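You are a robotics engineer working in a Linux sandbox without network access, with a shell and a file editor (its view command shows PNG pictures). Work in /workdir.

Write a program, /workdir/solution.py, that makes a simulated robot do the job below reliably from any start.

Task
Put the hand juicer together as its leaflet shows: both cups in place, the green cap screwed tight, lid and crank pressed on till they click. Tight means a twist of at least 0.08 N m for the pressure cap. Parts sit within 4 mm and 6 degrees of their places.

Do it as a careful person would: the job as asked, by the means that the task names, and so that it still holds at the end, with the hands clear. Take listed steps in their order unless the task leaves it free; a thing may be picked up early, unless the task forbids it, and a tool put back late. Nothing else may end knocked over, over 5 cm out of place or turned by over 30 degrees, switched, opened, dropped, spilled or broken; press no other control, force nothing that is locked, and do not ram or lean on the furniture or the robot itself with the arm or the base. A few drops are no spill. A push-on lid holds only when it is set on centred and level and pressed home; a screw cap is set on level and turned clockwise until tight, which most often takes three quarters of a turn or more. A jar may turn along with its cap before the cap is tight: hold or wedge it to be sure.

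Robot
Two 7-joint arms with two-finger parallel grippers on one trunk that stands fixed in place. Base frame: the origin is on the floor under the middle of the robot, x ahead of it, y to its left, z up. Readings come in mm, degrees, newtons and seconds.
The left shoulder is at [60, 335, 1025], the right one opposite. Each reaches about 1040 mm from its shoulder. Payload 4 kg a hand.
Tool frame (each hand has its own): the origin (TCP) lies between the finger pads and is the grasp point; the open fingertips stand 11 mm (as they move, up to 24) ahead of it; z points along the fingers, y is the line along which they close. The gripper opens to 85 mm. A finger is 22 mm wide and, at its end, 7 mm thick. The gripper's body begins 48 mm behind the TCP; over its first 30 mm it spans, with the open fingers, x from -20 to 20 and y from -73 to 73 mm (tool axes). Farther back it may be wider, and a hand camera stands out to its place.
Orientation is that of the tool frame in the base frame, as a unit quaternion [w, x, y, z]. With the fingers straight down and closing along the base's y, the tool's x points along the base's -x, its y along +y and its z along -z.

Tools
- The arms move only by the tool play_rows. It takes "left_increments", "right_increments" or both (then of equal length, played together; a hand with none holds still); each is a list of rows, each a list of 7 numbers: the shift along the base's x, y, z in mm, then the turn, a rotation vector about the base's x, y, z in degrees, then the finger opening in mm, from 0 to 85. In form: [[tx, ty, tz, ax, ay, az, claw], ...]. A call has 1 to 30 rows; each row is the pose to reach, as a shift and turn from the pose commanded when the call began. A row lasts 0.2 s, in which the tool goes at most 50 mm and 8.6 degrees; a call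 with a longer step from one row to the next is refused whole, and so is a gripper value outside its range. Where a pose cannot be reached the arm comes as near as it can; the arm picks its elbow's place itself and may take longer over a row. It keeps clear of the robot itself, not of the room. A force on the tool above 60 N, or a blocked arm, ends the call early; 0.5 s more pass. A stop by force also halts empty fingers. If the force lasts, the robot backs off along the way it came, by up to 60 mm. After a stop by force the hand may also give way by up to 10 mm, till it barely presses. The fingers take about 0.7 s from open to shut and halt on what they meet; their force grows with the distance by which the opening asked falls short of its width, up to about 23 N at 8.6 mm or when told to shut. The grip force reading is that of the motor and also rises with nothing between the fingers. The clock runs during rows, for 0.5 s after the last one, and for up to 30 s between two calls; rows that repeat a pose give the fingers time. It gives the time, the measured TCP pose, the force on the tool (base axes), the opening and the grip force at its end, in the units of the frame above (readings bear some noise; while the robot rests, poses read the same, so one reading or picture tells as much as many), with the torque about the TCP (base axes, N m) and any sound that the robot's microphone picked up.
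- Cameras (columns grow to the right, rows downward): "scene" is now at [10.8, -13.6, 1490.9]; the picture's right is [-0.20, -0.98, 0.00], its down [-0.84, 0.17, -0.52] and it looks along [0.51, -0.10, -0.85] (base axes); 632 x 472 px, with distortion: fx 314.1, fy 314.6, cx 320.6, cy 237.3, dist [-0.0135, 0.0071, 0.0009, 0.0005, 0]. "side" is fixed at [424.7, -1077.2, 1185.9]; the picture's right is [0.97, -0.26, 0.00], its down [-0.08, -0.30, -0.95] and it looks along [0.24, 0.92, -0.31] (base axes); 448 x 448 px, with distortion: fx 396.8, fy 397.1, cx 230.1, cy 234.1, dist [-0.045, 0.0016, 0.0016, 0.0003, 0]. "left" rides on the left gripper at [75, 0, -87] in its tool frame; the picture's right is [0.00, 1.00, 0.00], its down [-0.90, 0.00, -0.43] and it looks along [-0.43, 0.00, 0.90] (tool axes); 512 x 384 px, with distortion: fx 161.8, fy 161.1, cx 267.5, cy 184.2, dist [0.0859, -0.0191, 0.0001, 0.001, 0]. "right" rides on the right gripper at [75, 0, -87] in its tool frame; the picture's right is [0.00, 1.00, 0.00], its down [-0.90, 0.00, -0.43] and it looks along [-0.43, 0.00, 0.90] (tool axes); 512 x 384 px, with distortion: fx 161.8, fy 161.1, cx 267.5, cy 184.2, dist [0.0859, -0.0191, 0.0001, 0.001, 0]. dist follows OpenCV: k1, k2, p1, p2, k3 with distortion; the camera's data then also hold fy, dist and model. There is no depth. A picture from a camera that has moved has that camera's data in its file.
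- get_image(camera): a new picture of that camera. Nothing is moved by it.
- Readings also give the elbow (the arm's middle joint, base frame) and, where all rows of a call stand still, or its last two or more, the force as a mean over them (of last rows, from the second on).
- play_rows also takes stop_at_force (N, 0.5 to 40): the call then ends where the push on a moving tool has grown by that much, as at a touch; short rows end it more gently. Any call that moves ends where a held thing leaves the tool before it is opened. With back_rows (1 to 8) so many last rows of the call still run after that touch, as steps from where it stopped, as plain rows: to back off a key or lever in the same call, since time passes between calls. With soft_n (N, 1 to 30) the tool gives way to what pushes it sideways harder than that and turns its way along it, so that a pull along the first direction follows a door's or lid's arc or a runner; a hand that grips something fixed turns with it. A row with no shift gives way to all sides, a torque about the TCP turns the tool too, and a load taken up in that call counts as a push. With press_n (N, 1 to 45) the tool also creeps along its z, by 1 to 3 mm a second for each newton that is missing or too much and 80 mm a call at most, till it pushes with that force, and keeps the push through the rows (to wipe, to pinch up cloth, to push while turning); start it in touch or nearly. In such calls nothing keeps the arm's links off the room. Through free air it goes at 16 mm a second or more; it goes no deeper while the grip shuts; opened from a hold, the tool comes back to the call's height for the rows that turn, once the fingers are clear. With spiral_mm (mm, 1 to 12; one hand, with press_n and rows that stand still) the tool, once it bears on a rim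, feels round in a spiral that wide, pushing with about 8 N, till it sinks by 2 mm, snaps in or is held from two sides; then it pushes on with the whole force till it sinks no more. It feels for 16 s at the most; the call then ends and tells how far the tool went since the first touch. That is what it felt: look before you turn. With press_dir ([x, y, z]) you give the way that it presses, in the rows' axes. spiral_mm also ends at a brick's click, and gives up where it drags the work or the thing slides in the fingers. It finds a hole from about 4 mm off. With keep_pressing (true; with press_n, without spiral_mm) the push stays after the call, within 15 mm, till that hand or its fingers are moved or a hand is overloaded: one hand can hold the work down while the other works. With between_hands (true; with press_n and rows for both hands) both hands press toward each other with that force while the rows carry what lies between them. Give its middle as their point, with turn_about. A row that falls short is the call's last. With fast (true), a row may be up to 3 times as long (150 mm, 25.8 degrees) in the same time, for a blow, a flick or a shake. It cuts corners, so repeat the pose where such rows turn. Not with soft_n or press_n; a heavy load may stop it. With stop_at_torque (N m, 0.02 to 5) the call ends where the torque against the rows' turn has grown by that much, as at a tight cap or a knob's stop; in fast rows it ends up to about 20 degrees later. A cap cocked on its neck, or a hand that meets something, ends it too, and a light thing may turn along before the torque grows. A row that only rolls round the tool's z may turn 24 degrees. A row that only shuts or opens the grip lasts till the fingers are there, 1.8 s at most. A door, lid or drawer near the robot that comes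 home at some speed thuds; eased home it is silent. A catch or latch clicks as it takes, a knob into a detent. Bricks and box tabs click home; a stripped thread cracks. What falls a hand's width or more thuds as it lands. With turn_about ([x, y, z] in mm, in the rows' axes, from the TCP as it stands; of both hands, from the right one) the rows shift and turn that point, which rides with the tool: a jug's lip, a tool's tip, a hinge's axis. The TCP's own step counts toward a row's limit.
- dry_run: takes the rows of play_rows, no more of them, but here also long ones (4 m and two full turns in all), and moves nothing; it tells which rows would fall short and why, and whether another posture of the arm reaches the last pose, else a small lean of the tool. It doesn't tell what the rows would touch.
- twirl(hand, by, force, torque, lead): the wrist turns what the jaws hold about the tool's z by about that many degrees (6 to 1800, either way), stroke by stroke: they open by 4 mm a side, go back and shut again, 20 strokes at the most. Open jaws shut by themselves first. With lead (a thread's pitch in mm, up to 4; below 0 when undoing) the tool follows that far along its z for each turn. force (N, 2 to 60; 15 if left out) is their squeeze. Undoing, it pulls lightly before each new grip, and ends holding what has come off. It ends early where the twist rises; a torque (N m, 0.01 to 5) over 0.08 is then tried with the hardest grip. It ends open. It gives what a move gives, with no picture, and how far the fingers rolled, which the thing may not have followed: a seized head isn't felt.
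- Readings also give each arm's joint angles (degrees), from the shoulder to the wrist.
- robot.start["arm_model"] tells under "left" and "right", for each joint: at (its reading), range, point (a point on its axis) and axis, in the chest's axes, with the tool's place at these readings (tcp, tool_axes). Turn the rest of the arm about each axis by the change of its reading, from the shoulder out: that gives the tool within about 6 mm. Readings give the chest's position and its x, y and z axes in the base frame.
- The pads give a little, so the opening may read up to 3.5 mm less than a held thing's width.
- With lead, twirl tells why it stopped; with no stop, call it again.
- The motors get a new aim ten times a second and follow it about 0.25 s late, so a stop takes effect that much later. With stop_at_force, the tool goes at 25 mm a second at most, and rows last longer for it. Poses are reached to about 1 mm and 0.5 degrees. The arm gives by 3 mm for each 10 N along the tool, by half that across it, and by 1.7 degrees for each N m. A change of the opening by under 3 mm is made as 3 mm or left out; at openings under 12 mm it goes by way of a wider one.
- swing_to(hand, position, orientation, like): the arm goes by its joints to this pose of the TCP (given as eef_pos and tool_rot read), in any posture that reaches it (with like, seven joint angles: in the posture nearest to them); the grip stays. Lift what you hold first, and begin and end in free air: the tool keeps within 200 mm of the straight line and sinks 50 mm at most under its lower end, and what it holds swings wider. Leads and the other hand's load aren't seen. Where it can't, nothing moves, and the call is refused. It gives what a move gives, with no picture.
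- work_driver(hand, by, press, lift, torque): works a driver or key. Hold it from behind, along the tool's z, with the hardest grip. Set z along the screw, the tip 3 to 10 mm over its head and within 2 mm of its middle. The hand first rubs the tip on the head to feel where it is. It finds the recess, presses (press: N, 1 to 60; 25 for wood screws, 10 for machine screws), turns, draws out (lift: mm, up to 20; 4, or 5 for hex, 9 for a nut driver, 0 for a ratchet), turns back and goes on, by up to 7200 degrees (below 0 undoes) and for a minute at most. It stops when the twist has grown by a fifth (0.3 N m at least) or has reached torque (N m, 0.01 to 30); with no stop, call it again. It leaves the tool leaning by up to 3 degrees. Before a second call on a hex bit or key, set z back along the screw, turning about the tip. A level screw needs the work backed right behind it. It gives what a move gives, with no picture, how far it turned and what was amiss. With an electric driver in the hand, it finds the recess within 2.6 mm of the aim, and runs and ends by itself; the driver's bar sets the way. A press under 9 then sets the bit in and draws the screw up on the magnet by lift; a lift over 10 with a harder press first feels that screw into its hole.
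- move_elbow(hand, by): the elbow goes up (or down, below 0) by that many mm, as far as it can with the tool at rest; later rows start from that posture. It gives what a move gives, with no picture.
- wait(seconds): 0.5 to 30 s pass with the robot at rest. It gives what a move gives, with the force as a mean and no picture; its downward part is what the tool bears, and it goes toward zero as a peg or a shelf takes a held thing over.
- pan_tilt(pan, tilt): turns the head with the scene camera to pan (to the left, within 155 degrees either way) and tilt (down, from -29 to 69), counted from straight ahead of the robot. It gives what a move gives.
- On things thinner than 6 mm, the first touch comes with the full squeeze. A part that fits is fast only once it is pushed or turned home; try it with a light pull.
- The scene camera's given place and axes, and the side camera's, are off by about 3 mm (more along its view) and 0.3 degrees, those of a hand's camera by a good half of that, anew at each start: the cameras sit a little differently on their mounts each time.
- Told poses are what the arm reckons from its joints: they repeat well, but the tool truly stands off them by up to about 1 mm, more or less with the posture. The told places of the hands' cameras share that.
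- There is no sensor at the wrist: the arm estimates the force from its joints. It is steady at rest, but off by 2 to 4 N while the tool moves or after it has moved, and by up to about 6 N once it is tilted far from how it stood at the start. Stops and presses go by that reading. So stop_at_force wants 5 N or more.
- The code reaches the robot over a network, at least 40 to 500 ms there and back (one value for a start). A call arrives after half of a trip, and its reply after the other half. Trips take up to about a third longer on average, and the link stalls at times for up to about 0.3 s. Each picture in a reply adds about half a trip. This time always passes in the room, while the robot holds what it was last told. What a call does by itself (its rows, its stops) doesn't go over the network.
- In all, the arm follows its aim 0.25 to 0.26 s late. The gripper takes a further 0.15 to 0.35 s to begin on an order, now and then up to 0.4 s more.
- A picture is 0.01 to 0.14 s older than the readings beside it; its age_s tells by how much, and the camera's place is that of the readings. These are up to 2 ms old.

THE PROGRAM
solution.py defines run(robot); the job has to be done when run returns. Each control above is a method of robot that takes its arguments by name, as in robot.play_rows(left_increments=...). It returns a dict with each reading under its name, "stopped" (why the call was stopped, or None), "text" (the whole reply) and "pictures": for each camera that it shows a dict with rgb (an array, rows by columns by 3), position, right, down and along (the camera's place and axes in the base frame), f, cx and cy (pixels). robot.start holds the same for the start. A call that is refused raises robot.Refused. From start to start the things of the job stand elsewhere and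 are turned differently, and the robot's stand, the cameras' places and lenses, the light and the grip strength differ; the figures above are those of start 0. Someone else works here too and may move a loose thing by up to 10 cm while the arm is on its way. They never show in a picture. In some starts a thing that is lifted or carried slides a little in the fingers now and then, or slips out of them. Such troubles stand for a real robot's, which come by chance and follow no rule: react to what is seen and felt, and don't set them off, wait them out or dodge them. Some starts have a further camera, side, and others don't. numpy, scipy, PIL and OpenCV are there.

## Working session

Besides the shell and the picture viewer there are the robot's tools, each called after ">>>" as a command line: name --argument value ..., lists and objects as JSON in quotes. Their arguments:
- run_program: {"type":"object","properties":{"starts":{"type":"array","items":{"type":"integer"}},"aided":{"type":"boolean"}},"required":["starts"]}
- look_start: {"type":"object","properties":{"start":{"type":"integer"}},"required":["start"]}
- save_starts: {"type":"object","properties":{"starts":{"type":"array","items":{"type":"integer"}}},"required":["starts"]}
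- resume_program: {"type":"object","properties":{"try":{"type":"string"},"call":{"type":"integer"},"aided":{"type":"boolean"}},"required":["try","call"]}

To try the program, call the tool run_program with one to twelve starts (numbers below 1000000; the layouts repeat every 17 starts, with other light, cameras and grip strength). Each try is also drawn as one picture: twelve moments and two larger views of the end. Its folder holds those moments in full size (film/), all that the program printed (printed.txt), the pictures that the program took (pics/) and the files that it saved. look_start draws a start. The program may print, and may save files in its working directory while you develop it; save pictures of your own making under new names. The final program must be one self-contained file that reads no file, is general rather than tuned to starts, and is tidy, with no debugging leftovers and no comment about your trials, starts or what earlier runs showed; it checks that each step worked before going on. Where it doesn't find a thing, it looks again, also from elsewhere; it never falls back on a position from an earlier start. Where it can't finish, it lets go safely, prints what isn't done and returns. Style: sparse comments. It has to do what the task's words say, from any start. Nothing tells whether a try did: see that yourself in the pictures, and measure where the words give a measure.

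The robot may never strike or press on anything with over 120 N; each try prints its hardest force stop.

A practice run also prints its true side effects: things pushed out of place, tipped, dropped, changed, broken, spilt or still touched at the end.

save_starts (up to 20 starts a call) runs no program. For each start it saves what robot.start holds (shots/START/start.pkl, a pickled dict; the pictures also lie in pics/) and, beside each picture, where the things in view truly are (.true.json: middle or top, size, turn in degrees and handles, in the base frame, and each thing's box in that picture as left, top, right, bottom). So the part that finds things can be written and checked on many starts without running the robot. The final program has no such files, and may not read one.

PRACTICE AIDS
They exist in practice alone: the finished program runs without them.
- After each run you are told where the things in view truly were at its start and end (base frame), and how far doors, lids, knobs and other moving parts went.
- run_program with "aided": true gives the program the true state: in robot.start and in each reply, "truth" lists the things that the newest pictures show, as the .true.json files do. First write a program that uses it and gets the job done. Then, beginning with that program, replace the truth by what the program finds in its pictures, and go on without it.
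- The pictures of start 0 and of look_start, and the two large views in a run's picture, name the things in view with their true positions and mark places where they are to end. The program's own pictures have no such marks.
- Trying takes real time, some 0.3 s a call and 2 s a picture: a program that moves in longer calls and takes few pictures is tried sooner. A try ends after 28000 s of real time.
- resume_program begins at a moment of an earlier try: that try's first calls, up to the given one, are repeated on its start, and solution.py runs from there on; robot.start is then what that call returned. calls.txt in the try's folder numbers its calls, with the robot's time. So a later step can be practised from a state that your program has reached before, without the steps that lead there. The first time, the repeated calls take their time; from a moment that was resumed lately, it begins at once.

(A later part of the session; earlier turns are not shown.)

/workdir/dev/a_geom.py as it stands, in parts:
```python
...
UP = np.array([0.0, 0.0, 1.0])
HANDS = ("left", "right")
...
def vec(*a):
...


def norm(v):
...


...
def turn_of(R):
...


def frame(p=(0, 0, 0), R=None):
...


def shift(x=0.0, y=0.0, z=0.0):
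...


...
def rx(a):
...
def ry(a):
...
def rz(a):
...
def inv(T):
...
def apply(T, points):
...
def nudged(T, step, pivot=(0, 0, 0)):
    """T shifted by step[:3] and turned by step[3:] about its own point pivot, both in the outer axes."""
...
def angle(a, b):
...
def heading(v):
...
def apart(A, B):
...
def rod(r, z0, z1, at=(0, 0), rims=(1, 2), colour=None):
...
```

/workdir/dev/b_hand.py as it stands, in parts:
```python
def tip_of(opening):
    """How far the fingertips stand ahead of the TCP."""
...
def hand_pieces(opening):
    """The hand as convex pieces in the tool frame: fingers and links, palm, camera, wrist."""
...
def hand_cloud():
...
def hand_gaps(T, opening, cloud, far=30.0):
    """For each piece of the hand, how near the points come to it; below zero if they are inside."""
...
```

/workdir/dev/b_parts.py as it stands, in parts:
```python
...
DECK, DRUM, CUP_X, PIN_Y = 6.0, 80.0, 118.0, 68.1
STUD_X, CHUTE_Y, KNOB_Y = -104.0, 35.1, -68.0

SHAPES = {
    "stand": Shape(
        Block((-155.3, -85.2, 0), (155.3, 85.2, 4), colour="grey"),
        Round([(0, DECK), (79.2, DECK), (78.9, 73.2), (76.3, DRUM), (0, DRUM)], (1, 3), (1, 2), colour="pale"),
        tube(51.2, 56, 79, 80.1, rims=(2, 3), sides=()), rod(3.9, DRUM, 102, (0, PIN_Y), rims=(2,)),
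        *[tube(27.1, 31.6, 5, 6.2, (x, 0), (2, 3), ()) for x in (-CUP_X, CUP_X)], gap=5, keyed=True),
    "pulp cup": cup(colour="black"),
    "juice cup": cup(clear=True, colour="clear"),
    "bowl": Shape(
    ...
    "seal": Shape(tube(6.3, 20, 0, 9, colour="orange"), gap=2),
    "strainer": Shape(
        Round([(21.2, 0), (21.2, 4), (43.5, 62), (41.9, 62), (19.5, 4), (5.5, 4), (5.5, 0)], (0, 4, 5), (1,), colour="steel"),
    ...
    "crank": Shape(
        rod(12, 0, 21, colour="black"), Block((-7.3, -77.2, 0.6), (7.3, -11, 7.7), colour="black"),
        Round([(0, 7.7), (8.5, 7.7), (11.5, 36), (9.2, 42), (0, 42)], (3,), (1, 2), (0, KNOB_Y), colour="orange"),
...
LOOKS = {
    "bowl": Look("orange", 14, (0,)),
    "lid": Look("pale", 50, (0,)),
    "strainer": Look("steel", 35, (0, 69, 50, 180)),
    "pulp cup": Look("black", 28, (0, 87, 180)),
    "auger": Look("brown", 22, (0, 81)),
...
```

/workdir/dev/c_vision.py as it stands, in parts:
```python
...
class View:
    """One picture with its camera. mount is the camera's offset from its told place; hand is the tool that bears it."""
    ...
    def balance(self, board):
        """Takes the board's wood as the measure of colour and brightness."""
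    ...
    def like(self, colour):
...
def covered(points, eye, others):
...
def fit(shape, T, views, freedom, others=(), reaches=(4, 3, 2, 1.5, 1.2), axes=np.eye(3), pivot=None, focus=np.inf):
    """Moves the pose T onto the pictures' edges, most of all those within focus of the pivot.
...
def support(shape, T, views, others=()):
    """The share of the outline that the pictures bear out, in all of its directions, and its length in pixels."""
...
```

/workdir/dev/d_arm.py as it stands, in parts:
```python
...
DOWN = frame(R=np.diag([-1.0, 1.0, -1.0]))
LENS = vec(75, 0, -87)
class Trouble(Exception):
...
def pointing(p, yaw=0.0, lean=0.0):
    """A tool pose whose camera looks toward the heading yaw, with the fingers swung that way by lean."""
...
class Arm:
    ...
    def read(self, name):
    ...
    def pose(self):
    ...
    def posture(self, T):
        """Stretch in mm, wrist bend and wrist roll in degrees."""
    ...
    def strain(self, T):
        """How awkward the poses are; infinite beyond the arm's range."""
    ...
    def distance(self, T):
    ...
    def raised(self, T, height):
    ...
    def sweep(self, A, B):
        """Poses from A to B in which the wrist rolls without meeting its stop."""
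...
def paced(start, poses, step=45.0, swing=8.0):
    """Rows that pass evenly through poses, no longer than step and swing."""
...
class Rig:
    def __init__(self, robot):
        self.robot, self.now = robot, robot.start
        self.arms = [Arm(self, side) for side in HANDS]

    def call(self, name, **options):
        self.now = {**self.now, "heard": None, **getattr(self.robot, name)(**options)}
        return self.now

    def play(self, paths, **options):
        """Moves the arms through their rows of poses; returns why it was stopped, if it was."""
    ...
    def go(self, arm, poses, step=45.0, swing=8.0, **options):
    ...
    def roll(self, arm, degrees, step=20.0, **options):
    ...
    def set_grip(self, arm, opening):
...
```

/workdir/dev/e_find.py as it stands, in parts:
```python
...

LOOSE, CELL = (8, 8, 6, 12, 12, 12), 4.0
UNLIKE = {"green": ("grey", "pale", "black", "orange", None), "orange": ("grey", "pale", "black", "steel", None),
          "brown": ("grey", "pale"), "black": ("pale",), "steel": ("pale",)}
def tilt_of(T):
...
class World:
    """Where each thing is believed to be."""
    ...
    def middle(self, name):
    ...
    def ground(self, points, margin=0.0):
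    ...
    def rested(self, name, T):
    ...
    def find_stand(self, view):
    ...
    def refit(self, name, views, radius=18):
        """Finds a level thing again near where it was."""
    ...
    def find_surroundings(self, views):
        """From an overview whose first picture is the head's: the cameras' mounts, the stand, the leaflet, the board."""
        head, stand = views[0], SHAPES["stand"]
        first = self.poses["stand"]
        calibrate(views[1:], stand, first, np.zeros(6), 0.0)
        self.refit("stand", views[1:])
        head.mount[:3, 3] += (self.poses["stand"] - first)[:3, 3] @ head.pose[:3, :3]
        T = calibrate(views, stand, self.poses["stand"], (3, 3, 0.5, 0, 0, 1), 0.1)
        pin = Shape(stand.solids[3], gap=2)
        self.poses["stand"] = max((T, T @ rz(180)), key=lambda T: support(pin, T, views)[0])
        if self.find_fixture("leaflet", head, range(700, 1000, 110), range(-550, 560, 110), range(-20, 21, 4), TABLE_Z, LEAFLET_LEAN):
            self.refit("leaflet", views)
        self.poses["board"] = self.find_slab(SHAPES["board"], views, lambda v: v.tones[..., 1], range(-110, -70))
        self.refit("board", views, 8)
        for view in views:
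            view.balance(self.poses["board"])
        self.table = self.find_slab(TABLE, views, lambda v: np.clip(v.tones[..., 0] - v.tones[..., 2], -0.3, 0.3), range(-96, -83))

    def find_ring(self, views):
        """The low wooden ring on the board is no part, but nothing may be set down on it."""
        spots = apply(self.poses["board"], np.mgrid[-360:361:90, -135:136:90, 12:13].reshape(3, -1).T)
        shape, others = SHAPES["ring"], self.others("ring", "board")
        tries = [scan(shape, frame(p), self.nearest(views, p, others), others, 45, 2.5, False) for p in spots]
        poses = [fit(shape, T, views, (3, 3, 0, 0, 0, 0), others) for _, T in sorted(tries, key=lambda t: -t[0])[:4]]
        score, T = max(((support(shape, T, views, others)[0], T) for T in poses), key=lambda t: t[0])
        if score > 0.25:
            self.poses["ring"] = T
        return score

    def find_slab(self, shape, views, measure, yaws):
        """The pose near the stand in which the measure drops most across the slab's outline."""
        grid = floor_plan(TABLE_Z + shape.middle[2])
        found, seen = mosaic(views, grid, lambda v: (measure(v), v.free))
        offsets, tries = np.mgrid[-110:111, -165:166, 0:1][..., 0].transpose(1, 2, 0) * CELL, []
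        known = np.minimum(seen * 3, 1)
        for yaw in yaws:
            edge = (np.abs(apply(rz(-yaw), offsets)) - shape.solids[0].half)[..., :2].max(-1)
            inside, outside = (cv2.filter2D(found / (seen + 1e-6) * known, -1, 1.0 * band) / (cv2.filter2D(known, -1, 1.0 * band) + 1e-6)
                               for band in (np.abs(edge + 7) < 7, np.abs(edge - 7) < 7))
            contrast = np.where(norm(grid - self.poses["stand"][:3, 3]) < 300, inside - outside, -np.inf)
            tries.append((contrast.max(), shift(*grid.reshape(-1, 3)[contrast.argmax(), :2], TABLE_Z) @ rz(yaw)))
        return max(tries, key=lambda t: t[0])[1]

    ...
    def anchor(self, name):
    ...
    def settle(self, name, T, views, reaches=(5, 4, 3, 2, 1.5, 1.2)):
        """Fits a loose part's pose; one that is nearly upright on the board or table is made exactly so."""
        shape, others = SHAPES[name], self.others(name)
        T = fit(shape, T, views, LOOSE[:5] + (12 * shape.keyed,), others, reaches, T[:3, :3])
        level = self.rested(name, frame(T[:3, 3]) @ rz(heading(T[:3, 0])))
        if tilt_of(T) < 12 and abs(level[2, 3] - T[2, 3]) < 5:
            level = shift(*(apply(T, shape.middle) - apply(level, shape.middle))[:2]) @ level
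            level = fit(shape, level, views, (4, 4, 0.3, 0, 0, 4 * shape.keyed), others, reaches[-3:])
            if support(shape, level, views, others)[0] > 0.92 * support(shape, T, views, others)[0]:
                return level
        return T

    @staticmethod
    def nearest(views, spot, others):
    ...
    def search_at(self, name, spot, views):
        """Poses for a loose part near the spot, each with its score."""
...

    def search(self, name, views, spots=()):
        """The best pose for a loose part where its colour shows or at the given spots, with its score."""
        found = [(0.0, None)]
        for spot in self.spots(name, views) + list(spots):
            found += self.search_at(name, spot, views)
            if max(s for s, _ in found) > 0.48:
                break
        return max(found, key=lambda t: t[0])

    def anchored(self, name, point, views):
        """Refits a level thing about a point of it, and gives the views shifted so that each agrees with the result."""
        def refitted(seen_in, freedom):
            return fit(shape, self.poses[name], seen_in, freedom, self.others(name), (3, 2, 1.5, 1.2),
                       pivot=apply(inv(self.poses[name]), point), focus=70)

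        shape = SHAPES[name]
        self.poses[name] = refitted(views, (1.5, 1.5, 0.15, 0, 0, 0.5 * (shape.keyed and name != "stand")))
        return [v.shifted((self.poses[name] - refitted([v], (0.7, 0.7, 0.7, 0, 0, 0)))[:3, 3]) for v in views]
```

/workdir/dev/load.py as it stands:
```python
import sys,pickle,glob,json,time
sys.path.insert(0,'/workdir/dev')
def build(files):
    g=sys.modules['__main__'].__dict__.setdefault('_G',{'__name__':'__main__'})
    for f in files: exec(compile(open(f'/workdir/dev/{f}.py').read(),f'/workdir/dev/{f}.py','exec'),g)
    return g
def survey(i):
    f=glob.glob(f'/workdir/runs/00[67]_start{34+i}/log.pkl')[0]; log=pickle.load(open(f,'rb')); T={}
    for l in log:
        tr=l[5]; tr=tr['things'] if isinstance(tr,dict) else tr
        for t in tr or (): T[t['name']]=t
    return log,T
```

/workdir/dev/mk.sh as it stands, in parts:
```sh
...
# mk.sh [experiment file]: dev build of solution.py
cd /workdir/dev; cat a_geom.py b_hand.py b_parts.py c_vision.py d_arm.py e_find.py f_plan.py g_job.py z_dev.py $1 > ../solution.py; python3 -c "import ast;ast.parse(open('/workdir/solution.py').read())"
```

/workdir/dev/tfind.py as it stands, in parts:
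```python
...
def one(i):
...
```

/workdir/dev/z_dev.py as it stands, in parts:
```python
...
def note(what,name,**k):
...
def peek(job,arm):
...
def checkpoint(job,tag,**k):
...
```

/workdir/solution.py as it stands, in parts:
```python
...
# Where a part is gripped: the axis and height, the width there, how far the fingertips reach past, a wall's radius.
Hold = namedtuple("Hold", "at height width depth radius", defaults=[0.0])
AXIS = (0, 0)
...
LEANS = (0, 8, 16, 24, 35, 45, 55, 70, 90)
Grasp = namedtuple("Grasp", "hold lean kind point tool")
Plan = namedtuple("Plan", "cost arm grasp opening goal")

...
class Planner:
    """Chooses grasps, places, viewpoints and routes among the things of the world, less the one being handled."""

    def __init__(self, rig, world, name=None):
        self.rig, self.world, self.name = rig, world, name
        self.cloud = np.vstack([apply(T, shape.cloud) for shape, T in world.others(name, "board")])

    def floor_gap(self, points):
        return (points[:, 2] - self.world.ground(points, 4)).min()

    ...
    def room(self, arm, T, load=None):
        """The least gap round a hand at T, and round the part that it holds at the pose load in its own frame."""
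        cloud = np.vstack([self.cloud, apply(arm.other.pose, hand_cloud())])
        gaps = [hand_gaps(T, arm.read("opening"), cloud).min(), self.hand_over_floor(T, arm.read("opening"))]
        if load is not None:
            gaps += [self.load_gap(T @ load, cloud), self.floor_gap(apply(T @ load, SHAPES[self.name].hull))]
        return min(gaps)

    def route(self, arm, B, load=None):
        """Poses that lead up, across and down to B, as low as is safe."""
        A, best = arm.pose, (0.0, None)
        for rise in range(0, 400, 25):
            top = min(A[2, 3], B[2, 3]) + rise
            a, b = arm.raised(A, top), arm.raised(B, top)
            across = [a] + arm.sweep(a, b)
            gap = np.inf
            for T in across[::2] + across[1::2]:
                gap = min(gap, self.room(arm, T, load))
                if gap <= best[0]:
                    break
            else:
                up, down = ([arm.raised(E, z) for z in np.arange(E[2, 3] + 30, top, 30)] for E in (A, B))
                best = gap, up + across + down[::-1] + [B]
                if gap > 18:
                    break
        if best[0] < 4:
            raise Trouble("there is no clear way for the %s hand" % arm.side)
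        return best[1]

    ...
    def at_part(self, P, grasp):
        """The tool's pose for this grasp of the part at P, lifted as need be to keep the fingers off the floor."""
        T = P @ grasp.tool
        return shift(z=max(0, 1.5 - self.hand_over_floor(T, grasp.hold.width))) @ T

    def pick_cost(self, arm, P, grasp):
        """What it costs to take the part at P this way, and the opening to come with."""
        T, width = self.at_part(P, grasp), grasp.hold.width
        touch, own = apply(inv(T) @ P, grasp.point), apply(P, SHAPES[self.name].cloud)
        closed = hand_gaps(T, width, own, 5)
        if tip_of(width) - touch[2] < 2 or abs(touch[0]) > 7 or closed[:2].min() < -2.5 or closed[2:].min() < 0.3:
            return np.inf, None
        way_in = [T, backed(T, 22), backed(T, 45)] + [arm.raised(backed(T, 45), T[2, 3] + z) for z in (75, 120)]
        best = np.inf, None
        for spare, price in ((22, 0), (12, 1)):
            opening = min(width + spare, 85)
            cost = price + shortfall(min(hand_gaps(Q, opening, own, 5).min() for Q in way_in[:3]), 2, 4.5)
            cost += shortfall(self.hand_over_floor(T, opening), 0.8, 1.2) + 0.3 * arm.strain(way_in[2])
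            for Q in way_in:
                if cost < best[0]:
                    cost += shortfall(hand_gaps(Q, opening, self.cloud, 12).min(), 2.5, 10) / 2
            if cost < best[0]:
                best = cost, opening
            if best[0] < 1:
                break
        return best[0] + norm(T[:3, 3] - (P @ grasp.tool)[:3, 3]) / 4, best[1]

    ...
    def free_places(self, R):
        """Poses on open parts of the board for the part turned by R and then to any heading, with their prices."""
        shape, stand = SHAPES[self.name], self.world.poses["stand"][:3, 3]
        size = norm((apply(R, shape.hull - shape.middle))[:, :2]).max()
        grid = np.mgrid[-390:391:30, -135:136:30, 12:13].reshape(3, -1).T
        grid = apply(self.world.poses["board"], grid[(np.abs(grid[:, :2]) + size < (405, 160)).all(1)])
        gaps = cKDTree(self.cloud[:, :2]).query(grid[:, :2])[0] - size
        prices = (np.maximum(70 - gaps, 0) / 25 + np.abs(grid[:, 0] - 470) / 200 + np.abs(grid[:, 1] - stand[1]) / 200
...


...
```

```bash
cd /workdir/dev; cp f_plan.py f_plan.old; cp g_job.py g_job.old; python3 - <<'E'
import re
s=open('e_find.py').read()
a=s.index('    def find_ring'); b=s.index('    def find_slab')
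s=s[:a]+s[b:]
s=s.replace('''        self.refit("board", views, 8)
''','''        self.refit("board", views, 8)
        self.poses["ring"] = self.poses["board"] @ shift(*RING)
''')
s=s.replace('''            if support(shape, level, views, others)[0] > 0.92 * support(shape, T, views, others)[0]:
                return level
        return T
''','''            if support(shape, level, views, others)[0] > 0.92 * support(shape, T, views, others)[0]:
                return level
        return T if shape.keyed else frame(T[:3, 3]) @ rz(heading(T[:3, 2])) @ ry(tilt_of(T))
''')
a=s.index('    def search(self'); b=s.index('    def anchored')
s=s[:a]+'''    def best(self, name, found, views):
        """The best of the scored poses. Only its small chute tells the lid's heading, so all headings are tried."""
        score, T = max(found, key=lambda t: t[0], default=(0.0, None))
        if name == "lid" and score:
            near = self.nearest(views, T[:3, 3] + 30 * UP, self.others(name)) or views
            for P in sorted((T @ rz(a) for a in range(0, 360, 8)), key=lambda P: -self.score(name, P, near))[:2]:
                P = self.settle(name, P, near)
                score, T = max((score, T), (self.score(name, P, near), P), key=lambda t: t[0])
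        return score, T

    def search(self, name, views, spots=()):
        """The best pose for a loose part where its colour shows or at the given spots, with its score."""
        found = []
        for spot in self.spots(name, views) + list(spots):
            found += self.search_at(name, spot, views)
            if any(score > 0.48 for score, _ in found):
                break
        return self.best(name, found, views)

    def find_again(self, name, views):
        """The best pose near the believed one or, if that is a poor match, anywhere in the pictures."""
        T = self.settle(name, self.poses[name], views)
        found = [(self.score(name, T, views), T)] + self.search_at(name, apply(self.poses[name], self.anchor(name)), views)
        near = self.best(name, found, views)
        return near if near[0] > SURE else max(near, self.search(name, views), key=lambda t: t[0])

    def follow(self, names, views):
        """Finds again those of these parts that are no longer seen where they were."""
        for name in names:
            share, length = support(SHAPES[name], self.poses[name], views, self.others(name))
            if length > 100 and share < 0.2:
                score, T = self.find_again(name, views)
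                note("follow", name, share=share, score=score, by=0 if T is None else apart(T, self.poses[name])[0])
                if score > SURE:
                    self.poses[name] = T

'''+s[b:]
s=s.replace('LOOSE, CELL = (8, 8, 6, 12, 12, 12), 4.0','LOOSE, CELL = (8, 8, 6, 12, 12, 12), 4.0\nSURE, LIKELY = 0.33, 0.2')
open('e_find.py','w').write(s)
s=open('b_parts.py').read()
s=s.replace('STUD_X, CHUTE_Y, KNOB_Y = -104.0, 35.1, -68.0','STUD_X, CHUTE_Y, KNOB_Y = -104.0, 35.1, -68.0\nRING = (286.5, -109.5, 12)  # A low wooden ring that is part of the board.')
s=s.replace('rod(12, 0, 21, colour="black")','rod(12.3, 0, 21, colour="black")') if 0 else s
open('b_parts.py','w').write(s)
s=open('tfind.py').read()
s=re.sub(r"    r=W.find_ring.*\n","",s)
open('tfind.py','w').write(s)
s=open('d_arm.py').read()
s=s.replace('''        self.robot, self.now = robot, robot.start
''','''        self.robot, self.now, self.clicks = robot, robot.start, 0
''')
s=s.replace('''        self.now = {**self.now, "heard": None, **getattr(self.robot, name)(**options)}
        return self.now
''','''        try:
            reply = getattr(self.robot, name)(**options)
        except self.robot.Refused as refusal:
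            raise Trouble("the robot refused a move: %s" % refusal)
        self.clicks += any(word in str(reply.get("heard")) for word in ("snap", "click"))
        self.now = {**self.now, **reply}
        return self.now
''')
open('d_arm.py','w').write(s)
E
cat > f_plan.py <<'E'


# ---------------------------------------------------------------- planning

# Where a part is gripped: the axis and height, the width there, how far the fingertips reach past, a wall's radius.
Hold = namedtuple("Hold", "at height width depth radius", defaults=[0.0])
AXIS = (0, 0)
HOLDS = {
    "pulp cup": [Hold(AXIS, 48, 56.5, 12), Hold(AXIS, 34, 55, 8)],
    "juice cup": [Hold(AXIS, 48, 56.5, 12), Hold(AXIS, 34, 55, 8)],
    "bowl": [Hold(AXIS, 62, 10, 12), Hold(AXIS, 64, 4, 9, 55.5)],
    "cap": [Hold(AXIS, 11, 29, 4), Hold(AXIS, 14, 29, 2.5)],
    "seal": [Hold(AXIS, 5, 39, 3)],
    "strainer": [Hold(AXIS, 67, 4.5, 4, 43.5), Hold(AXIS, 24, 64, 8)],
    "auger": [Hold(AXIS, 122, 13.8, 12), Hold(AXIS, 85, 13.8, 4)],
    "lid": [Hold((0, CHUTE_Y), 45, 32.5, 9)],
    "pusher": [Hold(AXIS, 34, 33.6, 4)],
    "crank": [Hold(AXIS, 13, 26, 8), Hold((0, KNOB_Y), 33, 22.5, 7)],
}
LEANS = (8, 16, 24, 35, 45, 55, 70, 90, 110, 125, 135, 145, 160)
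Grasp = namedtuple("Grasp", "hold lean kind point tool")
Plan = namedtuple("Plan", "cost arm grasp opening goal")


@functools.lru_cache(None)
def grasps(name):
    found, leans = [], (0, 180) + LEANS + tuple(-a for a in LEANS)
    for (i, hold), lean, azimuth in itertools.product(enumerate(HOLDS[name]), leans, range(0, 360, 15)):
        point = shift(*hold.at, hold.height) @ rz(azimuth) @ shift(y=hold.radius)
        for flip in (0, 180) if hold.radius else (0,):
            tool = point @ DOWN @ rz(flip) @ ry(lean) @ shift(z=hold.depth - tip_of(hold.width))
            found.append(Grasp(hold, lean, (i, lean, flip), point[:3, 3], tool))
    return found


def backed(T, distance):
    return T @ shift(z=-distance)


def shortfall(gap, least, ample):
    return np.inf if gap < least else 3 * (max(ample - gap, 0) / (ample - least)) ** 2


def slant(tools):
    return np.maximum(angle(tools[..., :3, 2], -UP) - 45, 0) / 10


def touching(point, R, opening):
    """The tool's pose, turned by R, in which the lowest part of its fingertips is at the point."""
    tips = apply(R, [(x, s * (opening / 2 + y), tip_of(opening)) for x in (-10, 10) for y in (0, 7) for s in (-1, 1)])
    return frame(point - tips[tips[:, 2] < tips[:, 2].min() + 0.3].mean(0)) @ R


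class Planner:
    """Chooses grasps, places, viewpoints and routes among the things of the world, less the one being handled."""

    def __init__(self, rig, world, name=None):
        self.rig, self.world, self.name = rig, world, name
        self.cloud = np.vstack([apply(T, shape.cloud) for shape, T in world.others(name, "board")])

    def floor_gap(self, points):
        return (points[:, 2] - self.world.ground(points, 4)).min()

    def hand_over_floor(self, T, opening):
        return self.floor_gap(apply(T, np.vstack(hand_pieces(opening))))

    def load_gap(self, P, cloud):
        shape = SHAPES[self.name]
        near = apply(inv(P), cloud[norm(cloud - apply(P, shape.middle)) < shape.radius + 25])
        return shape.distance(near).min(initial=30)

    def room(self, arm, T, opening, load=None):
        """The least gap round a hand at T, and round the part that it holds at the pose load in its own frame."""
        cloud = np.vstack([self.cloud, apply(arm.other.pose, hand_cloud())])
        gaps = [hand_gaps(T, opening, cloud).min(), self.hand_over_floor(T, opening), (arm.distance(T) - 140) / 2]
        if load is not None:
            gaps += [self.load_gap(T @ load, cloud), self.floor_gap(apply(T @ load, SHAPES[self.name].hull))]
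        return min(gaps)

    def foot(self, arm, T, opening, load):
        """Where the way up from T turns vertical: at T, or farther back along the fingers if that is clearer."""
        def clearance(back):
            poses = [backed(T, d) for d in range(25, back + 1, 25)]
            poses += [arm.raised(backed(T, back), backed(T, back)[2, 3] + z) for z in (25, 50, 80, 120)]
            return min([10] + [self.room(arm, P, opening, load) for P in poses]) - back / 50

        return backed(T, max((0, 50, 100), key=clearance))

    def route(self, arm, B, opening, load=None):
        """Poses that lead up, across and down to B, as low as is safe. The fingers take the opening after the way up."""
        A, end = self.foot(arm, arm.pose, arm.read("opening"), load), self.foot(arm, B, opening, load)
        best = 0.0, None
        for rise in range(0, 400, 25):
            top = min(A[2, 3], end[2, 3]) + rise
            a, b = arm.raised(A, top), arm.raised(end, top)
            across, gap = arm.sweep(a, b), self.room(arm, a, max(opening, arm.read("opening")), load)
            for T in across[::2] + across[1::2]:
                gap = min(gap, self.room(arm, T, opening, load))
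                if gap <= best[0]:
                    break
            else:
                up, down = ([E] + [arm.raised(E, z) for z in np.arange(E[2, 3] + 30, top, 30)] for E in (A, end))
                best = gap + 1, (up + [a], across, down[::-1] + [B])
                if gap > 18:
                    break
        if best[0] < 5:
            raise Trouble("there is no clear way for the %s hand" % arm.side)
        return best[1]

    def viewpoints(self, arms, target, size, distance, slopes, earlier=(), avoid=None):
        """Arms and tool poses for a good look at the target from a new side, the best first."""
        upward = np.clip(30 - np.degrees(np.arctan(size / distance)), 0, 14)
        sights = np.array([frame(target) @ rz(a) @ ry(180 - s) @ shift(z=-distance) for a in range(0, 360, 30) for s in slopes])
        aims = np.array([rz(roll) @ inv(frame(LENS) @ ry(-upward) @ rx(side)) for roll in range(0, 360, 30) for side in (-25, 0, 25)])
        ways, poses = sights[:, :3, 2], sights[:, None] @ aims
        probes = target + 0.5 * min(size, 30) * vec((1, 0, 1), (-1, 0, 1), (0, 1, 1), (0, -1, 1))
        others = [(shape, T) for shape, T in self.world.others("board") if norm(apply(T, shape.middle) - target) > 1]
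        sight = 2.5 * np.maximum(ways[:, 0], 0) + [4 * covered(probes, S[:3, 3], others).mean() for S in sights]
        for eye in earlier:
            sight += np.maximum(60 - angle(ways, target - eye), 0) / 8
        costs = np.array([sight[:, None] + arm.strain(poses) + angle(poses[..., :3, 2], -UP) / 30
                          + norm(poses[..., :3, 3] - arm.pose[:3, 3]) / 400
                          + np.abs(arm.posture(poses)[2] - arm.posture(arm.pose)[2]) / 150 for arm in arms])
        for index in np.argsort(costs, None)[:min(400, np.isfinite(costs).sum())]:
            k, i, j = np.unravel_index(index, costs.shape)
            arm, T = arms[k], poses[i, j]
            line = target - ways[i] * np.arange(25, distance, 8)[:, None]
            if (arm.distance(T) > 180 and hand_gaps(arm.other.pose, arm.other.read("opening"), line).min() > 8
                    and self.room(arm, T, 85) > 20 and (avoid is None or hand_gaps(T, 85, avoid).min() > 20)):
                yield arm, T

    def at_part(self, P, grasp):
        """The tool's pose for this grasp of the part at P, lifted as need be to keep the fingers off the floor."""
        T = P @ grasp.tool
        return shift(z=max(0, 1.5 - self.hand_over_floor(T, grasp.hold.width))) @ T

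    def pick_cost(self, arm, P, grasp):
        """What it costs to take the part at P this way, and the opening to come with."""
        T, width = self.at_part(P, grasp), grasp.hold.width
        touch, own = apply(inv(T) @ P, grasp.point), apply(P, SHAPES[self.name].cloud)
        closed = hand_gaps(T, width, own, 5)
        if tip_of(width) - touch[2] < 2 or abs(touch[0]) > 7 or closed[:2].min() < -2.5 or closed[2:].min() < 0.3:
            return np.inf, None
        way_in = [T, backed(T, 22), backed(T, 45)] + [arm.raised(backed(T, 45), T[2, 3] + z) for z in (75, 120)]
        best = np.inf, None
        for spare, price in ((22, 0), (12, 1)):
            opening = min(width + spare, 85)
            cost = price + shortfall(min(hand_gaps(Q, opening, own, 5).min() for Q in way_in[:3]), 2, 4.5)
            cost += shortfall(self.hand_over_floor(T, opening), 0.8, 1.2) + 0.3 * arm.strain(way_in[2])
            for Q in way_in:
                if cost < best[0]:
                    cost += shortfall(hand_gaps(Q, opening, self.cloud, 12).min(), 2.5, 10) / 2
            if cost < best[0]:
                best = cost, opening
            if best[0] < 1:
                break
        return best[0] + norm(T[:3, 3] - (P @ grasp.tool)[:3, 3]) / 4, best[1]

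    def put_cost(self, arm, P, grasp, entry):
        T, width = self.at_part(P, grasp), grasp.hold.width
        cost = shortfall(-norm(T[:3, 3] - (P @ grasp.tool)[:3, 3]), -2.5, 0) + slant(T)
        cost += arm.strain(shift(z=entry) @ T) + 0.3 * arm.strain(backed(T, 45))
        for Q, spare in ((T, 10), (T, 0), (backed(T, 22), 10), (backed(T, 45), 10), (shift(z=entry / 2) @ T, 0), (shift(z=entry) @ T, 0)):
            if cost < np.inf:
                cost += shortfall(hand_gaps(Q, width + spare, self.cloud, 12).min(), 1.2, 8) / 3
        return cost

    def plan(self, goals, prices, entry, price_of, failed=()):
        """The cheapest way to bring the part to one of the goal poses, by a grasp for which price_of is finite."""
        P, goals, options = self.world.poses[self.name], np.array(goals), []
        usable = [g for g in grasps(self.name) if price_of(g) < np.inf]
        tools = P @ np.array([g.tool for g in usable])
        for arm in self.rig.arms:
            costs = arm.strain(tools) + slant(tools)
            for T in (T for tried, T in failed if tried is arm):
                costs += 2.0 * ((norm(tools[:, :3, 3] - T[:3, 3]) < 25) & (angle(tools[:, :3, 0], T[:3, 0]) < 40))
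            options += [(c + price_of(g), arm, g) for c, g in zip(costs, usable) if c < np.inf]
        best, put = Plan(25.0, None, None, None, None), {}
        for cost, arm, grasp in sorted(options, key=lambda o: o[0]):
            strains = arm.strain(goals @ grasp.tool) + prices
            if cost + (strains + slant(goals @ grasp.tool)).min() >= best.cost:
                continue
            more, opening = self.pick_cost(arm, P, grasp)
            for i in np.argsort(strains)[:40]:
                total = cost + more + strains[i]
                if total >= best.cost:
                    break
                key = arm, grasp.kind, (goals[i] @ grasp.tool).round(1).tobytes()
                if key not in put:
                    put[key] = self.put_cost(arm, goals[i], grasp, entry)
                if total + put[key] < best.cost:
                    best = Plan(total + put[key], arm, grasp, opening, goals[i])
        return best if best.arm else None

    def free_places(self, R):
        """Poses on open parts of the board for the part turned by R and then to any heading, with their prices."""
        shape, stand = SHAPES[self.name], self.world.poses["stand"][:3, 3]
        size = norm((apply(R, shape.hull - shape.middle))[:, :2]).max()
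        grid = np.mgrid[-390:391:20, -140:141:20, 12:13].reshape(3, -1).T
        grid = apply(self.world.poses["board"], grid[(np.abs(grid[:, :2]) + size < (405, 160)).all(1)])
        gaps = cKDTree(self.cloud[:, :2]).query(grid[:, :2])[0] - size
        prices = (np.maximum(70 - gaps, 0) / 25 + np.abs(grid[:, 0] - 470) / 200 + np.abs(grid[:, 1] - stand[1]) / 300
                  + norm(grid - self.world.middle(self.name)) / 400)
        chosen = []
        for i in np.argsort(prices):
            if gaps[i] > 10 and len(chosen) < 10 and all(norm(grid[i] - grid[j]) > 50 for j in chosen):
                chosen.append(i)
        goals = [self.world.rested(self.name, frame(grid[i]) @ rz(a) @ R @ frame(-shape.middle)) for i in chosen for a in range(0, 360, 30)]
        return goals, np.repeat(prices[chosen], 12)

    def next_grasp_cost(self, P, leans):
        """How awkward it will be to take the part at P with one of these leans."""
        tools = P @ np.array([g.tool for g in grasps(self.name) if abs(g.lean) in leans and g.kind[0] == 0])
        return min((arm.strain(tools) + slant(tools)).min() for arm in self.rig.arms)

    def regrasp(self, failed):
        """A plan that stands the part upright on the board, or else lays it so that this can be done next."""
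        def price_of(grasp):
            return 0.5 * grasp.kind[0]

        plans = []
        for tilt, price in [(0, 0)] + [(t, 6) for t in LOOKS[self.name].tilts if 60 < abs(t) < 120]:
            goals, prices = self.free_places(ry(tilt))
            if goals and not any(plan.cost < price for plan in plans):
                prices += [price + self.next_grasp_cost(P, (35, 45) if tilt else (0,)) for P in goals]
                plans += filter(None, [self.plan(goals, prices, 30, price_of, failed)])
        return min(plans, key=lambda plan: plan.cost, default=None)

    def handiest(self, choices, opening, rise):
        """Of several (price, poses) for an empty hand that comes from rise above, the arm and poses that suit best."""
        ranked = [(price + arm.strain(np.array(poses + [shift(z=rise) @ poses[0]])).max(), arm, poses)
                  for price, poses in choices for arm in self.rig.arms]
        best = np.inf, None, None
        for cost, arm, poses in sorted(ranked, key=lambda r: r[0]):
            if cost < best[0]:
                way = poses + [shift(z=z) @ poses[0] for z in np.arange(15, rise, 15)]
                cost += shortfall(min(hand_gaps(T, opening, self.cloud, 12).min() for T in way), 1, 6)
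                best = min(best, (cost, arm, poses), key=lambda r: r[0])
        if not best[1]:
            raise Trouble("neither hand can get there")
        return best[1:]
E
cat > g_job.py <<'E'


# ---------------------------------------------------------------- the job

# For each part, in the leaflet's order: what guides it, its pose on that, from how high it is led in,
# how far above its seat it is let go, and how far off it may end.
Seat = namedtuple("Seat", "base pose entry short slack")
SEATS = {
    "pulp cup": Seat("stand", shift(-CUP_X, 0, DECK), 6, -1, 2.2),
    "juice cup": Seat("stand", shift(CUP_X, 0, DECK), 6, -1, 2.2),
    "bowl": Seat("stand", shift(z=DRUM), 20, -1, 2.2),
    "cap": Seat("bowl", shift(STUD_X, 0, 29), 8, 0, 3.5),
    "seal": Seat("bowl", shift(z=5), 75, 33, 4.5),
    "strainer": Seat("bowl", shift(z=14), 66, -1, 3.5),
    "auger": Seat("bowl", shift(z=18), 62, -1, 3.5),
    "lid": Seat("auger", shift(z=51), 91, -1, 3.5),
    "pusher": Seat("lid", shift(0, CHUTE_Y, 26.3), 28, -1, 3.5),
    "crank": Seat("auger", shift(z=125), 17, -0.5, 3.5),
}
# For the parts that click: the height of the face to press, the opening to press with, the headings of the fingers.
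PRESSES = {"lid": (26.3, 30, (75, 90, 105, 255, 270, 285)), "crank": (21, 0, range(0, 360, 30))}
CAP_TURNED = shift(STUD_X, 0, 27)
TIGHT = 0.2


class Load:
    """A part in a hand; pose is its pose in the tool's frame."""

    def __init__(self, name, plan, pose):
        self.name, self.plan, self.arm, self.pose = name, plan, plan.arm, pose
        self.width = plan.arm.read("opening")

    @property
    def held(self):
        return self.arm.read("opening") > max(0.5 * self.width, self.width - 12)


class Job:
    def __init__(self, robot):
        self.rig, self.world = Rig(robot), World()
        self.mounts = {camera: np.eye(4) for camera in HANDS + ("scene",)}
        self.done, self.failed, self.load, self.lost_at = [], [], None, None

    def planner(self, name=None):
        return Planner(self.rig, self.world, name)

    # Moving

    def glide(self, poses):
        """Moves both hands at once, high above everything."""
        if self.rig.play({arm: paced(arm.pose, arm.sweep(arm.pose, T)) + [T] for arm, T in poses.items()}):
            raise Trouble("the arms were stopped: " + self.rig.now["stopped"])

    def travel(self, arm, T, opening=85.0):
        load = self.load if self.load and self.load.arm is arm else None
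        if load:
            up, across, down = self.planner(load.name).route(arm, T, arm.read("opening"), load.pose)
        else:
            up, across, down = self.planner().route(arm, T, opening)
            if arm.grip != opening:
                self.check(arm, self.rig.go(arm, up))
                arm.grip, up = opening, []
        self.check(arm, self.rig.play({arm: paced(arm.pose, up + across) + paced(across[-1], down, 28) + [T]}))
        if np.any(vec(*apart(arm.pose, T)) > (8, 4)):
            raise Trouble("the %s arm did not get there" % arm.side)

    def check(self, arm, stopped=None):
        if self.load and self.load.arm is arm:
            self.world.poses[self.load.name] = arm.pose @ self.load.pose
            if not self.load.held:
                raise Trouble("it slipped out of the fingers")
        if stopped:
            raise Trouble("the %s arm was stopped: %s" % (arm.side, stopped))

    def park(self, arm):
        if apart(arm.pose, arm.home)[0] > 20:
            self.travel(arm, arm.home)

    def ease(self, arm, T, step=5.0, enough=2.0):
        """Moves straight to T till it is held up by something; returns the way left."""
        left = np.inf
        while True:
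            stopped = self.rig.go(arm, [T], step, 2.0, stop_at_force=7)
            self.check(arm)
            before, left = left, apart(arm.pose, T)[0]
            if not stopped or left < enough or left > before - 1.5:
                return left

    # Looking

    def picture(self, arm=None):
        camera = arm.side if arm else "scene"
        picture = self.rig.call("get_image", camera=camera)["pictures"][camera]
        strangers = [(a.pose, a.read("opening")) for a in self.rig.arms if a is not arm]
        view = View(picture, self.mounts[camera], arm and arm.pose, arm and arm.read("opening"), strangers)
        return view.balance(self.world.poses["board"]) if "board" in self.world.poses else view

    def overview(self):
        """Pictures of the whole board from the head and from both hands."""
        def eyes_at(x, y, side):
            T = pointing((0, 0, 0), 180, -12)
            return {arm: frame(vec(x, y + arm.sign * side, height) - apply(T, LENS)) @ T for arm in self.rig.arms}

        height = 1035 + 65 * ("strainer" in self.done)
        self.glide(eyes_at(480, 0, 470))
        for pan, tilt in ((0, 50), (-12, 58), (12, 58), (0, 42)):
            self.rig.call("pan_tilt", pan=pan, tilt=tilt)
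            views = [self.picture()]
            if "stand" in self.world.poses or self.world.find_stand(views[0]):
                break
        else:
            raise Trouble("the stand is not to be seen")
        x, y = self.world.poses["stand"][:2, 3]
        for dx, side in ((-170, 370), (-170, 130), (-20, 130), (-20, 370), (130, 370), (130, 130)):
            self.glide(eyes_at(x + dx, y, side))
            views += [self.picture(arm) for arm in self.rig.arms]
        self.glide({arm: arm.home for arm in self.rig.arms})
        return views

    def survey(self):
        world, views = self.world, self.overview()
        world.find_surroundings(views)
        for name in LOOKS:
            score, T = world.search(name, views)
            if score > LIKELY:
                world.poses[name] = T
            note("surveyed", name, score=score)

    def peer(self, arms, *sight):
        """Takes one of the arms to a viewpoint; returns which, if any."""
        for arm, T in itertools.islice(self.planner().viewpoints(arms, *sight), 0, 12, 3):
            try:
                self.travel(arm, T)
                return arm
            except Trouble as trouble:
                note("no view", "", why=str(trouble))
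                continue
        return None

    def views_of(self, target, size, count=2, slopes=(20, 40), seen=()):
        """Pictures of a place from different sides."""
        arms, views = self.rig.arms, []
        self.park(min(arms, key=lambda arm: arm.sign * target[1]))
        for _ in range(count):
            arm = self.peer(arms, target, size, 150 + size, slopes, [v.eye for v in [*seen, *views]])
            if arm:
                self.park(arm.other)
                views.append(self.picture(arm))
                arms = [arm]
        if not views:
            raise Trouble("no hand can look there")
        return views

    def look_widely(self, name, everywhere):
        world = self.world
        place = world.middle(name) if name in world.poses else self.lost_at
        if everywhere or place is None:
            for arm in self.rig.arms:
                self.park(arm)
            views = self.overview()
        else:
            views = self.views_of(place, 110, 4, (15, 35))
        spots = [] if place is None else place + np.mgrid[-80:81:40, -80:81:40, 0:1].reshape(3, -1).T
        score, T = world.search(name, views, sorted(spots, key=lambda p: norm(p - place)))
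        note("wide", name, score=score, at=None if T is None else T[:3, 3])
        if score > LIKELY / 2:
            world.poses[name] = T

    def locate(self, name):
        """Finds the part exactly, looking ever more widely; returns the close pictures of it."""
        world, views = self.world, []
        for stage in range(4):
            if stage or name not in world.poses:
                self.look_widely(name, stage > 1)
            for _ in range(2 * (name in world.poses)):
                aim = world.middle(name)
                views = self.views_of(aim, SHAPES[name].radius, seen=views)
                score, T = world.find_again(name, views)
                if score > LIKELY:
                    world.poses[name] = T
                note("located", name, score=score, by=norm(world.middle(name) - aim))
                if score > (LIKELY if stage else SURE) and norm(world.middle(name) - aim) < 30:
                    world.follow([n for n in LOOKS if n in world.poses and n != name and n not in self.done
                                  and norm(world.middle(n) - aim) < 250], views)
                    return views
                if score < LIKELY:
                    break
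        raise Trouble("it is not to be found")

    def in_hand(self, views):
        """Measures how the part sits in the fingers, where it may have slid or swung."""
        load, tool = self.load, self.load.arm.pose
        shape, others, pivot = SHAPES[load.name], self.world.others(load.name), load.plan.grasp.point
        freedom = 2, 1, 2, 1.5, 3, 1.5 + 1.5 * shape.keyed

        def fitted(P):
            return fit(shape, P, views, freedom, others, (4, 3, 2, 1.5, 1.2), tool[:3, :3], pivot)

        tries = [(drop + abs(swing), fitted(nudged(tool @ load.pose, np.r_[-UP * drop, tool[:3, 1] * swing], pivot)))
                 for drop in (0, 6) for swing in (0, -10, 10)]
        P = fitted(max(tries, key=lambda t: support(shape, t[1], views, others)[0] - 0.003 * t[0])[1])
        moved = np.r_[apply(inv(tool) @ P, pivot) - apply(load.pose, pivot), turn_of((inv(tool) @ P @ inv(load.pose))[:3, :3])]
        self.world.poses[load.name], load.pose = P, inv(tool) @ P
        note("in hand", load.name, support=support(shape, P, views, others), moved=moved)

    def seat_of(self, name, like=None):
        """The part's pose when it is in place; a round part keeps the heading that it has in the pose like."""
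        seat = self.world.poses[SEATS[name].base] @ SEATS[name].pose
        return seat if like is None or SHAPES[name].keyed else seat @ rz(heading((inv(seat) @ like)[:3, 0]))

    def anchored(self, name, views):
        base, _, entry, _, _ = SEATS[name]
        return self.world.anchored(base, self.seat_of(name)[:3, 3] + UP * entry, views)

    def seated(self, name, views):
        world, shape = self.world, SHAPES[name]
        if norm(world.poses[name][:3, 3] - self.seat_of(name)[:3, 3]) > 15:
            return False
        views = self.anchored(name, views)
        seat, others = self.seat_of(name), world.others(name)
        T = fit(shape, seat, views, (3, 3, 2, 2, 2, 3 * shape.keyed), others)
        off, share = inv(seat) @ T, support(shape, T, views, others)[0]
        good = (share > 0.15 and norm(off[:2, 3]) < SEATS[name].slack and abs(off[2, 3]) < 3.5
                and tilt_of(off) < 4.5 + 4.5 * (name == "crank") and abs(heading(off[:3, 0])) < 4)
        world.poses[name] = seat @ shift(*off[:2, 3]) @ rz(heading(off[:3, 0])) if good else T
        note("seated" if good else "NOT SEATED", name, share=share, off=off[:3, 3], tilt=tilt_of(off), yaw=heading(off[:3, 0]))
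        return good

    # Handling

    def choose(self, name):
        """A plan that takes the part to its seat, or else one step nearer to a pose from which that can be done."""
        def price_of(grasp):
            return abs(grasp.lean) / 10 if grasp.kind[0] == 0 and abs(grasp.lean) <= 24 else np.inf

        planner, (_, _, entry, short, _) = self.planner(name), SEATS[name]
        seat = self.seat_of(name) @ shift(z=max(short, 0))
        goals = [seat] if SHAPES[name].keyed else [seat @ rz(a) for a in range(0, 360, 15)]
        direct = planner.plan(goals, 0, entry - short + 14, price_of, self.failed)
        other = planner.regrasp(self.failed) if not direct or direct.cost > 9 else None
        if other and (not direct or other.cost + 6 < direct.cost):
            return other, False
        if not direct:
            raise Trouble("there is no way to take it")
        return direct, True

    def pick(self, name, plan, views):
        arm, grasp, world, shape = plan.arm, plan.grasp, self.world, SHAPES[name]
        self.park(arm.other)
        self.failed.append((arm, world.poses[name] @ grasp.tool))
        self.travel(arm, backed(self.planner(name).at_part(world.poses[name], grasp), 45), plan.opening)
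        view = self.picture(arm)
        P = fit(shape, world.poses[name], views + [view], (1.5, 1.5, 0.3, 0.3, 0.3, 1.5 * shape.keyed), world.others(name), (2, 1.5, 1.2))
        score = world.score(name, P, [view])
        note("pregrasp", name, score=score)
        if score < SURE:
            better, elsewhere = world.find_again(name, [view])
            note("pregrasp again", name, score=better, by=apart(elsewhere, P)[0])
            if score < LIKELY / 2 or better > 1.3 * score and norm(apply(elsewhere, shape.middle) - apply(P, shape.middle)) > 5:
                world.poses[name] = elsewhere if better > LIKELY else P
                raise Trouble("it is no longer where it was")
        world.poses[name], T = P, self.planner(name).at_part(P, grasp)
        self.check(arm, self.rig.go(arm, [backed(T, 40)]))
        if self.ease(arm, T) > 2:
            self.rig.go(arm, [backed(T, 45)], 12)
            raise Trouble("the hand met something on its way")
        width = self.rig.set_grip(arm, 0)
        note("gripped", name, width=width, expected=grasp.hold.width)
        if not -6 < width - grasp.hold.width < 6 or width < 2:
            self.rig.set_grip(arm, plan.opening)
            self.rig.go(arm, [backed(T, 45)], 12)
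            raise Trouble("the fingers missed it")
        self.failed.pop()
        self.load = Load(name, plan, inv(T) @ P)
        self.check(arm, self.rig.go(arm, [arm.raised(T, T[2, 3] + 25)], 8))
        self.in_hand([self.picture(arm)])

    def let_go(self):
        arm, self.load = self.load.arm, None
        self.rig.set_grip(arm, arm.read("opening") + 11)
        self.check(arm, self.rig.go(arm, [backed(arm.pose, 45)], 12))

    def set_down(self, goal):
        load, arm = self.load, self.load.arm
        self.travel(arm, shift(z=25) @ goal @ inv(load.pose))
        self.in_hand([self.picture(arm)])
        T = goal @ inv(load.pose)
        T = shift(z=max(-0.5, 1 - self.planner(load.name).hand_over_floor(T, load.width))) @ T
        self.check(arm, self.rig.go(arm, [shift(z=12) @ T], 10))
        left = self.ease(arm, T, 2, 4)
        note("set down", load.name, left=left)
        self.let_go()

    def lower(self, T):
        """Leads the held part down its guide to the tool pose T; returns the way left."""
        arm, (_, _, entry, short, _) = self.load.arm, SEATS[self.load.name]
        self.check(arm, self.rig.go(arm, [shift(z=entry + 4) @ T], 5))
        left = self.ease(arm, shift(z=max(entry - 12, short)) @ T, 1.2, 3)
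        if entry - 12 > short and left < 3:
            return self.ease(arm, shift(z=short) @ T, 3, 3)
        return arm.pose[2, 3] - T[2, 3] - short

    def insert(self):
        """Seats the held part while the other hand watches; returns pictures of the result."""
        load, arm, name = self.load, self.load.arm, self.load.name
        entry = SEATS[name].entry

        def aim():
            return self.seat_of(name, load.plan.goal) @ inv(load.pose)

        self.travel(arm, shift(z=entry + 14) @ aim())
        below = np.vstack([apply(shift(z=-d) @ arm.pose, hand_cloud()) for d in (entry / 2, entry + 14)])
        eyes = [arm, self.peer([arm.other], self.world.poses[name][:3, 3], 45, 230, (55, 70), [apply(arm.pose, LENS)], below)]
        eyes = [eye for eye in eyes if eye]
        for miss in ((0, 0), (0, 0), (1.2, 0), (-1.2, 0), (0, 1.2), (0, -1.2)):
            self.in_hand(self.anchored(name, [self.picture(eye) for eye in eyes]))
            note("base", SEATS[name].base, eyes=len(eyes))
            T = shift(*miss) @ aim()
            left = self.lower(T)
            note("lowered", name, left=left, force=arm.read("ft_force"))
            if left < 4.5:
                self.let_go()
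                self.world.poses[name] = self.seat_of(name)
                views = [self.picture(eye) for eye in eyes]
                self.park(arm.other)
                return views
            peek(self, eyes[-1])
            self.check(arm, self.rig.go(arm, [shift(z=entry + 14) @ T], 8))
        raise Trouble("it does not go in")

    def recover(self):
        """After a trouble: sets down what is still held, or notes where it fell."""
        load, world = self.load, self.world
        if load and load.held:
            planner = self.planner(load.name)
            for tilt in sorted(LOOKS[load.name].tilts, key=lambda t: abs(abs(t) - tilt_of(world.poses[load.name])))[:2]:
                goal = planner.place_for(load, tilt)
                if goal is not None:
                    self.park(load.arm.other)
                    return self.set_down(goal)
            raise Trouble("there is no place to set it down")
        if load:
            self.load, self.lost_at = None, world.rested(load.name, world.poses.pop(load.name))[:3, 3] + 20 * UP
            world.fallen.add(load.name)

    # Fastening

    def hand_at_cap(self, bowl, headings):
        """Brings open fingers round the cap of a bowl at this pose, to close along these headings of the bowl."""
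        cap = bowl @ CAP_TURNED
        grasp = grasps("cap")[0].tool
        choices = [(0, [cap @ rz(a - 90 + flip) @ grasp for a in headings]) for flip in (0, 180)]
        arm, poses = self.planner("cap").handiest(choices, 44, 45)
        self.park(arm.other)
        self.travel(arm, backed(poses[0], 45), 44)
        if self.ease(arm, poses[0]) > 2:
            raise Trouble("the hand met something on its way to the cap")
        return arm, poses[0]

    def screw(self):
        """Turns the cap clockwise, stroke by stroke, till it twice resists with well over the twist asked."""
        arm, first = self.hand_at_cap(self.world.poses["bowl"], (-45, -90, -135))
        twists = [0, 0]
        while min(twists[-2:]) < TIGHT:
            if len(twists) > 24:
                raise Trouble("it does not get tight")
            self.check(arm, self.rig.go(arm, [first]))
            if not 24 < self.rig.set_grip(arm, 0) < 35:
                self.rig.set_grip(arm, 44)
                raise Trouble("the fingers missed it")
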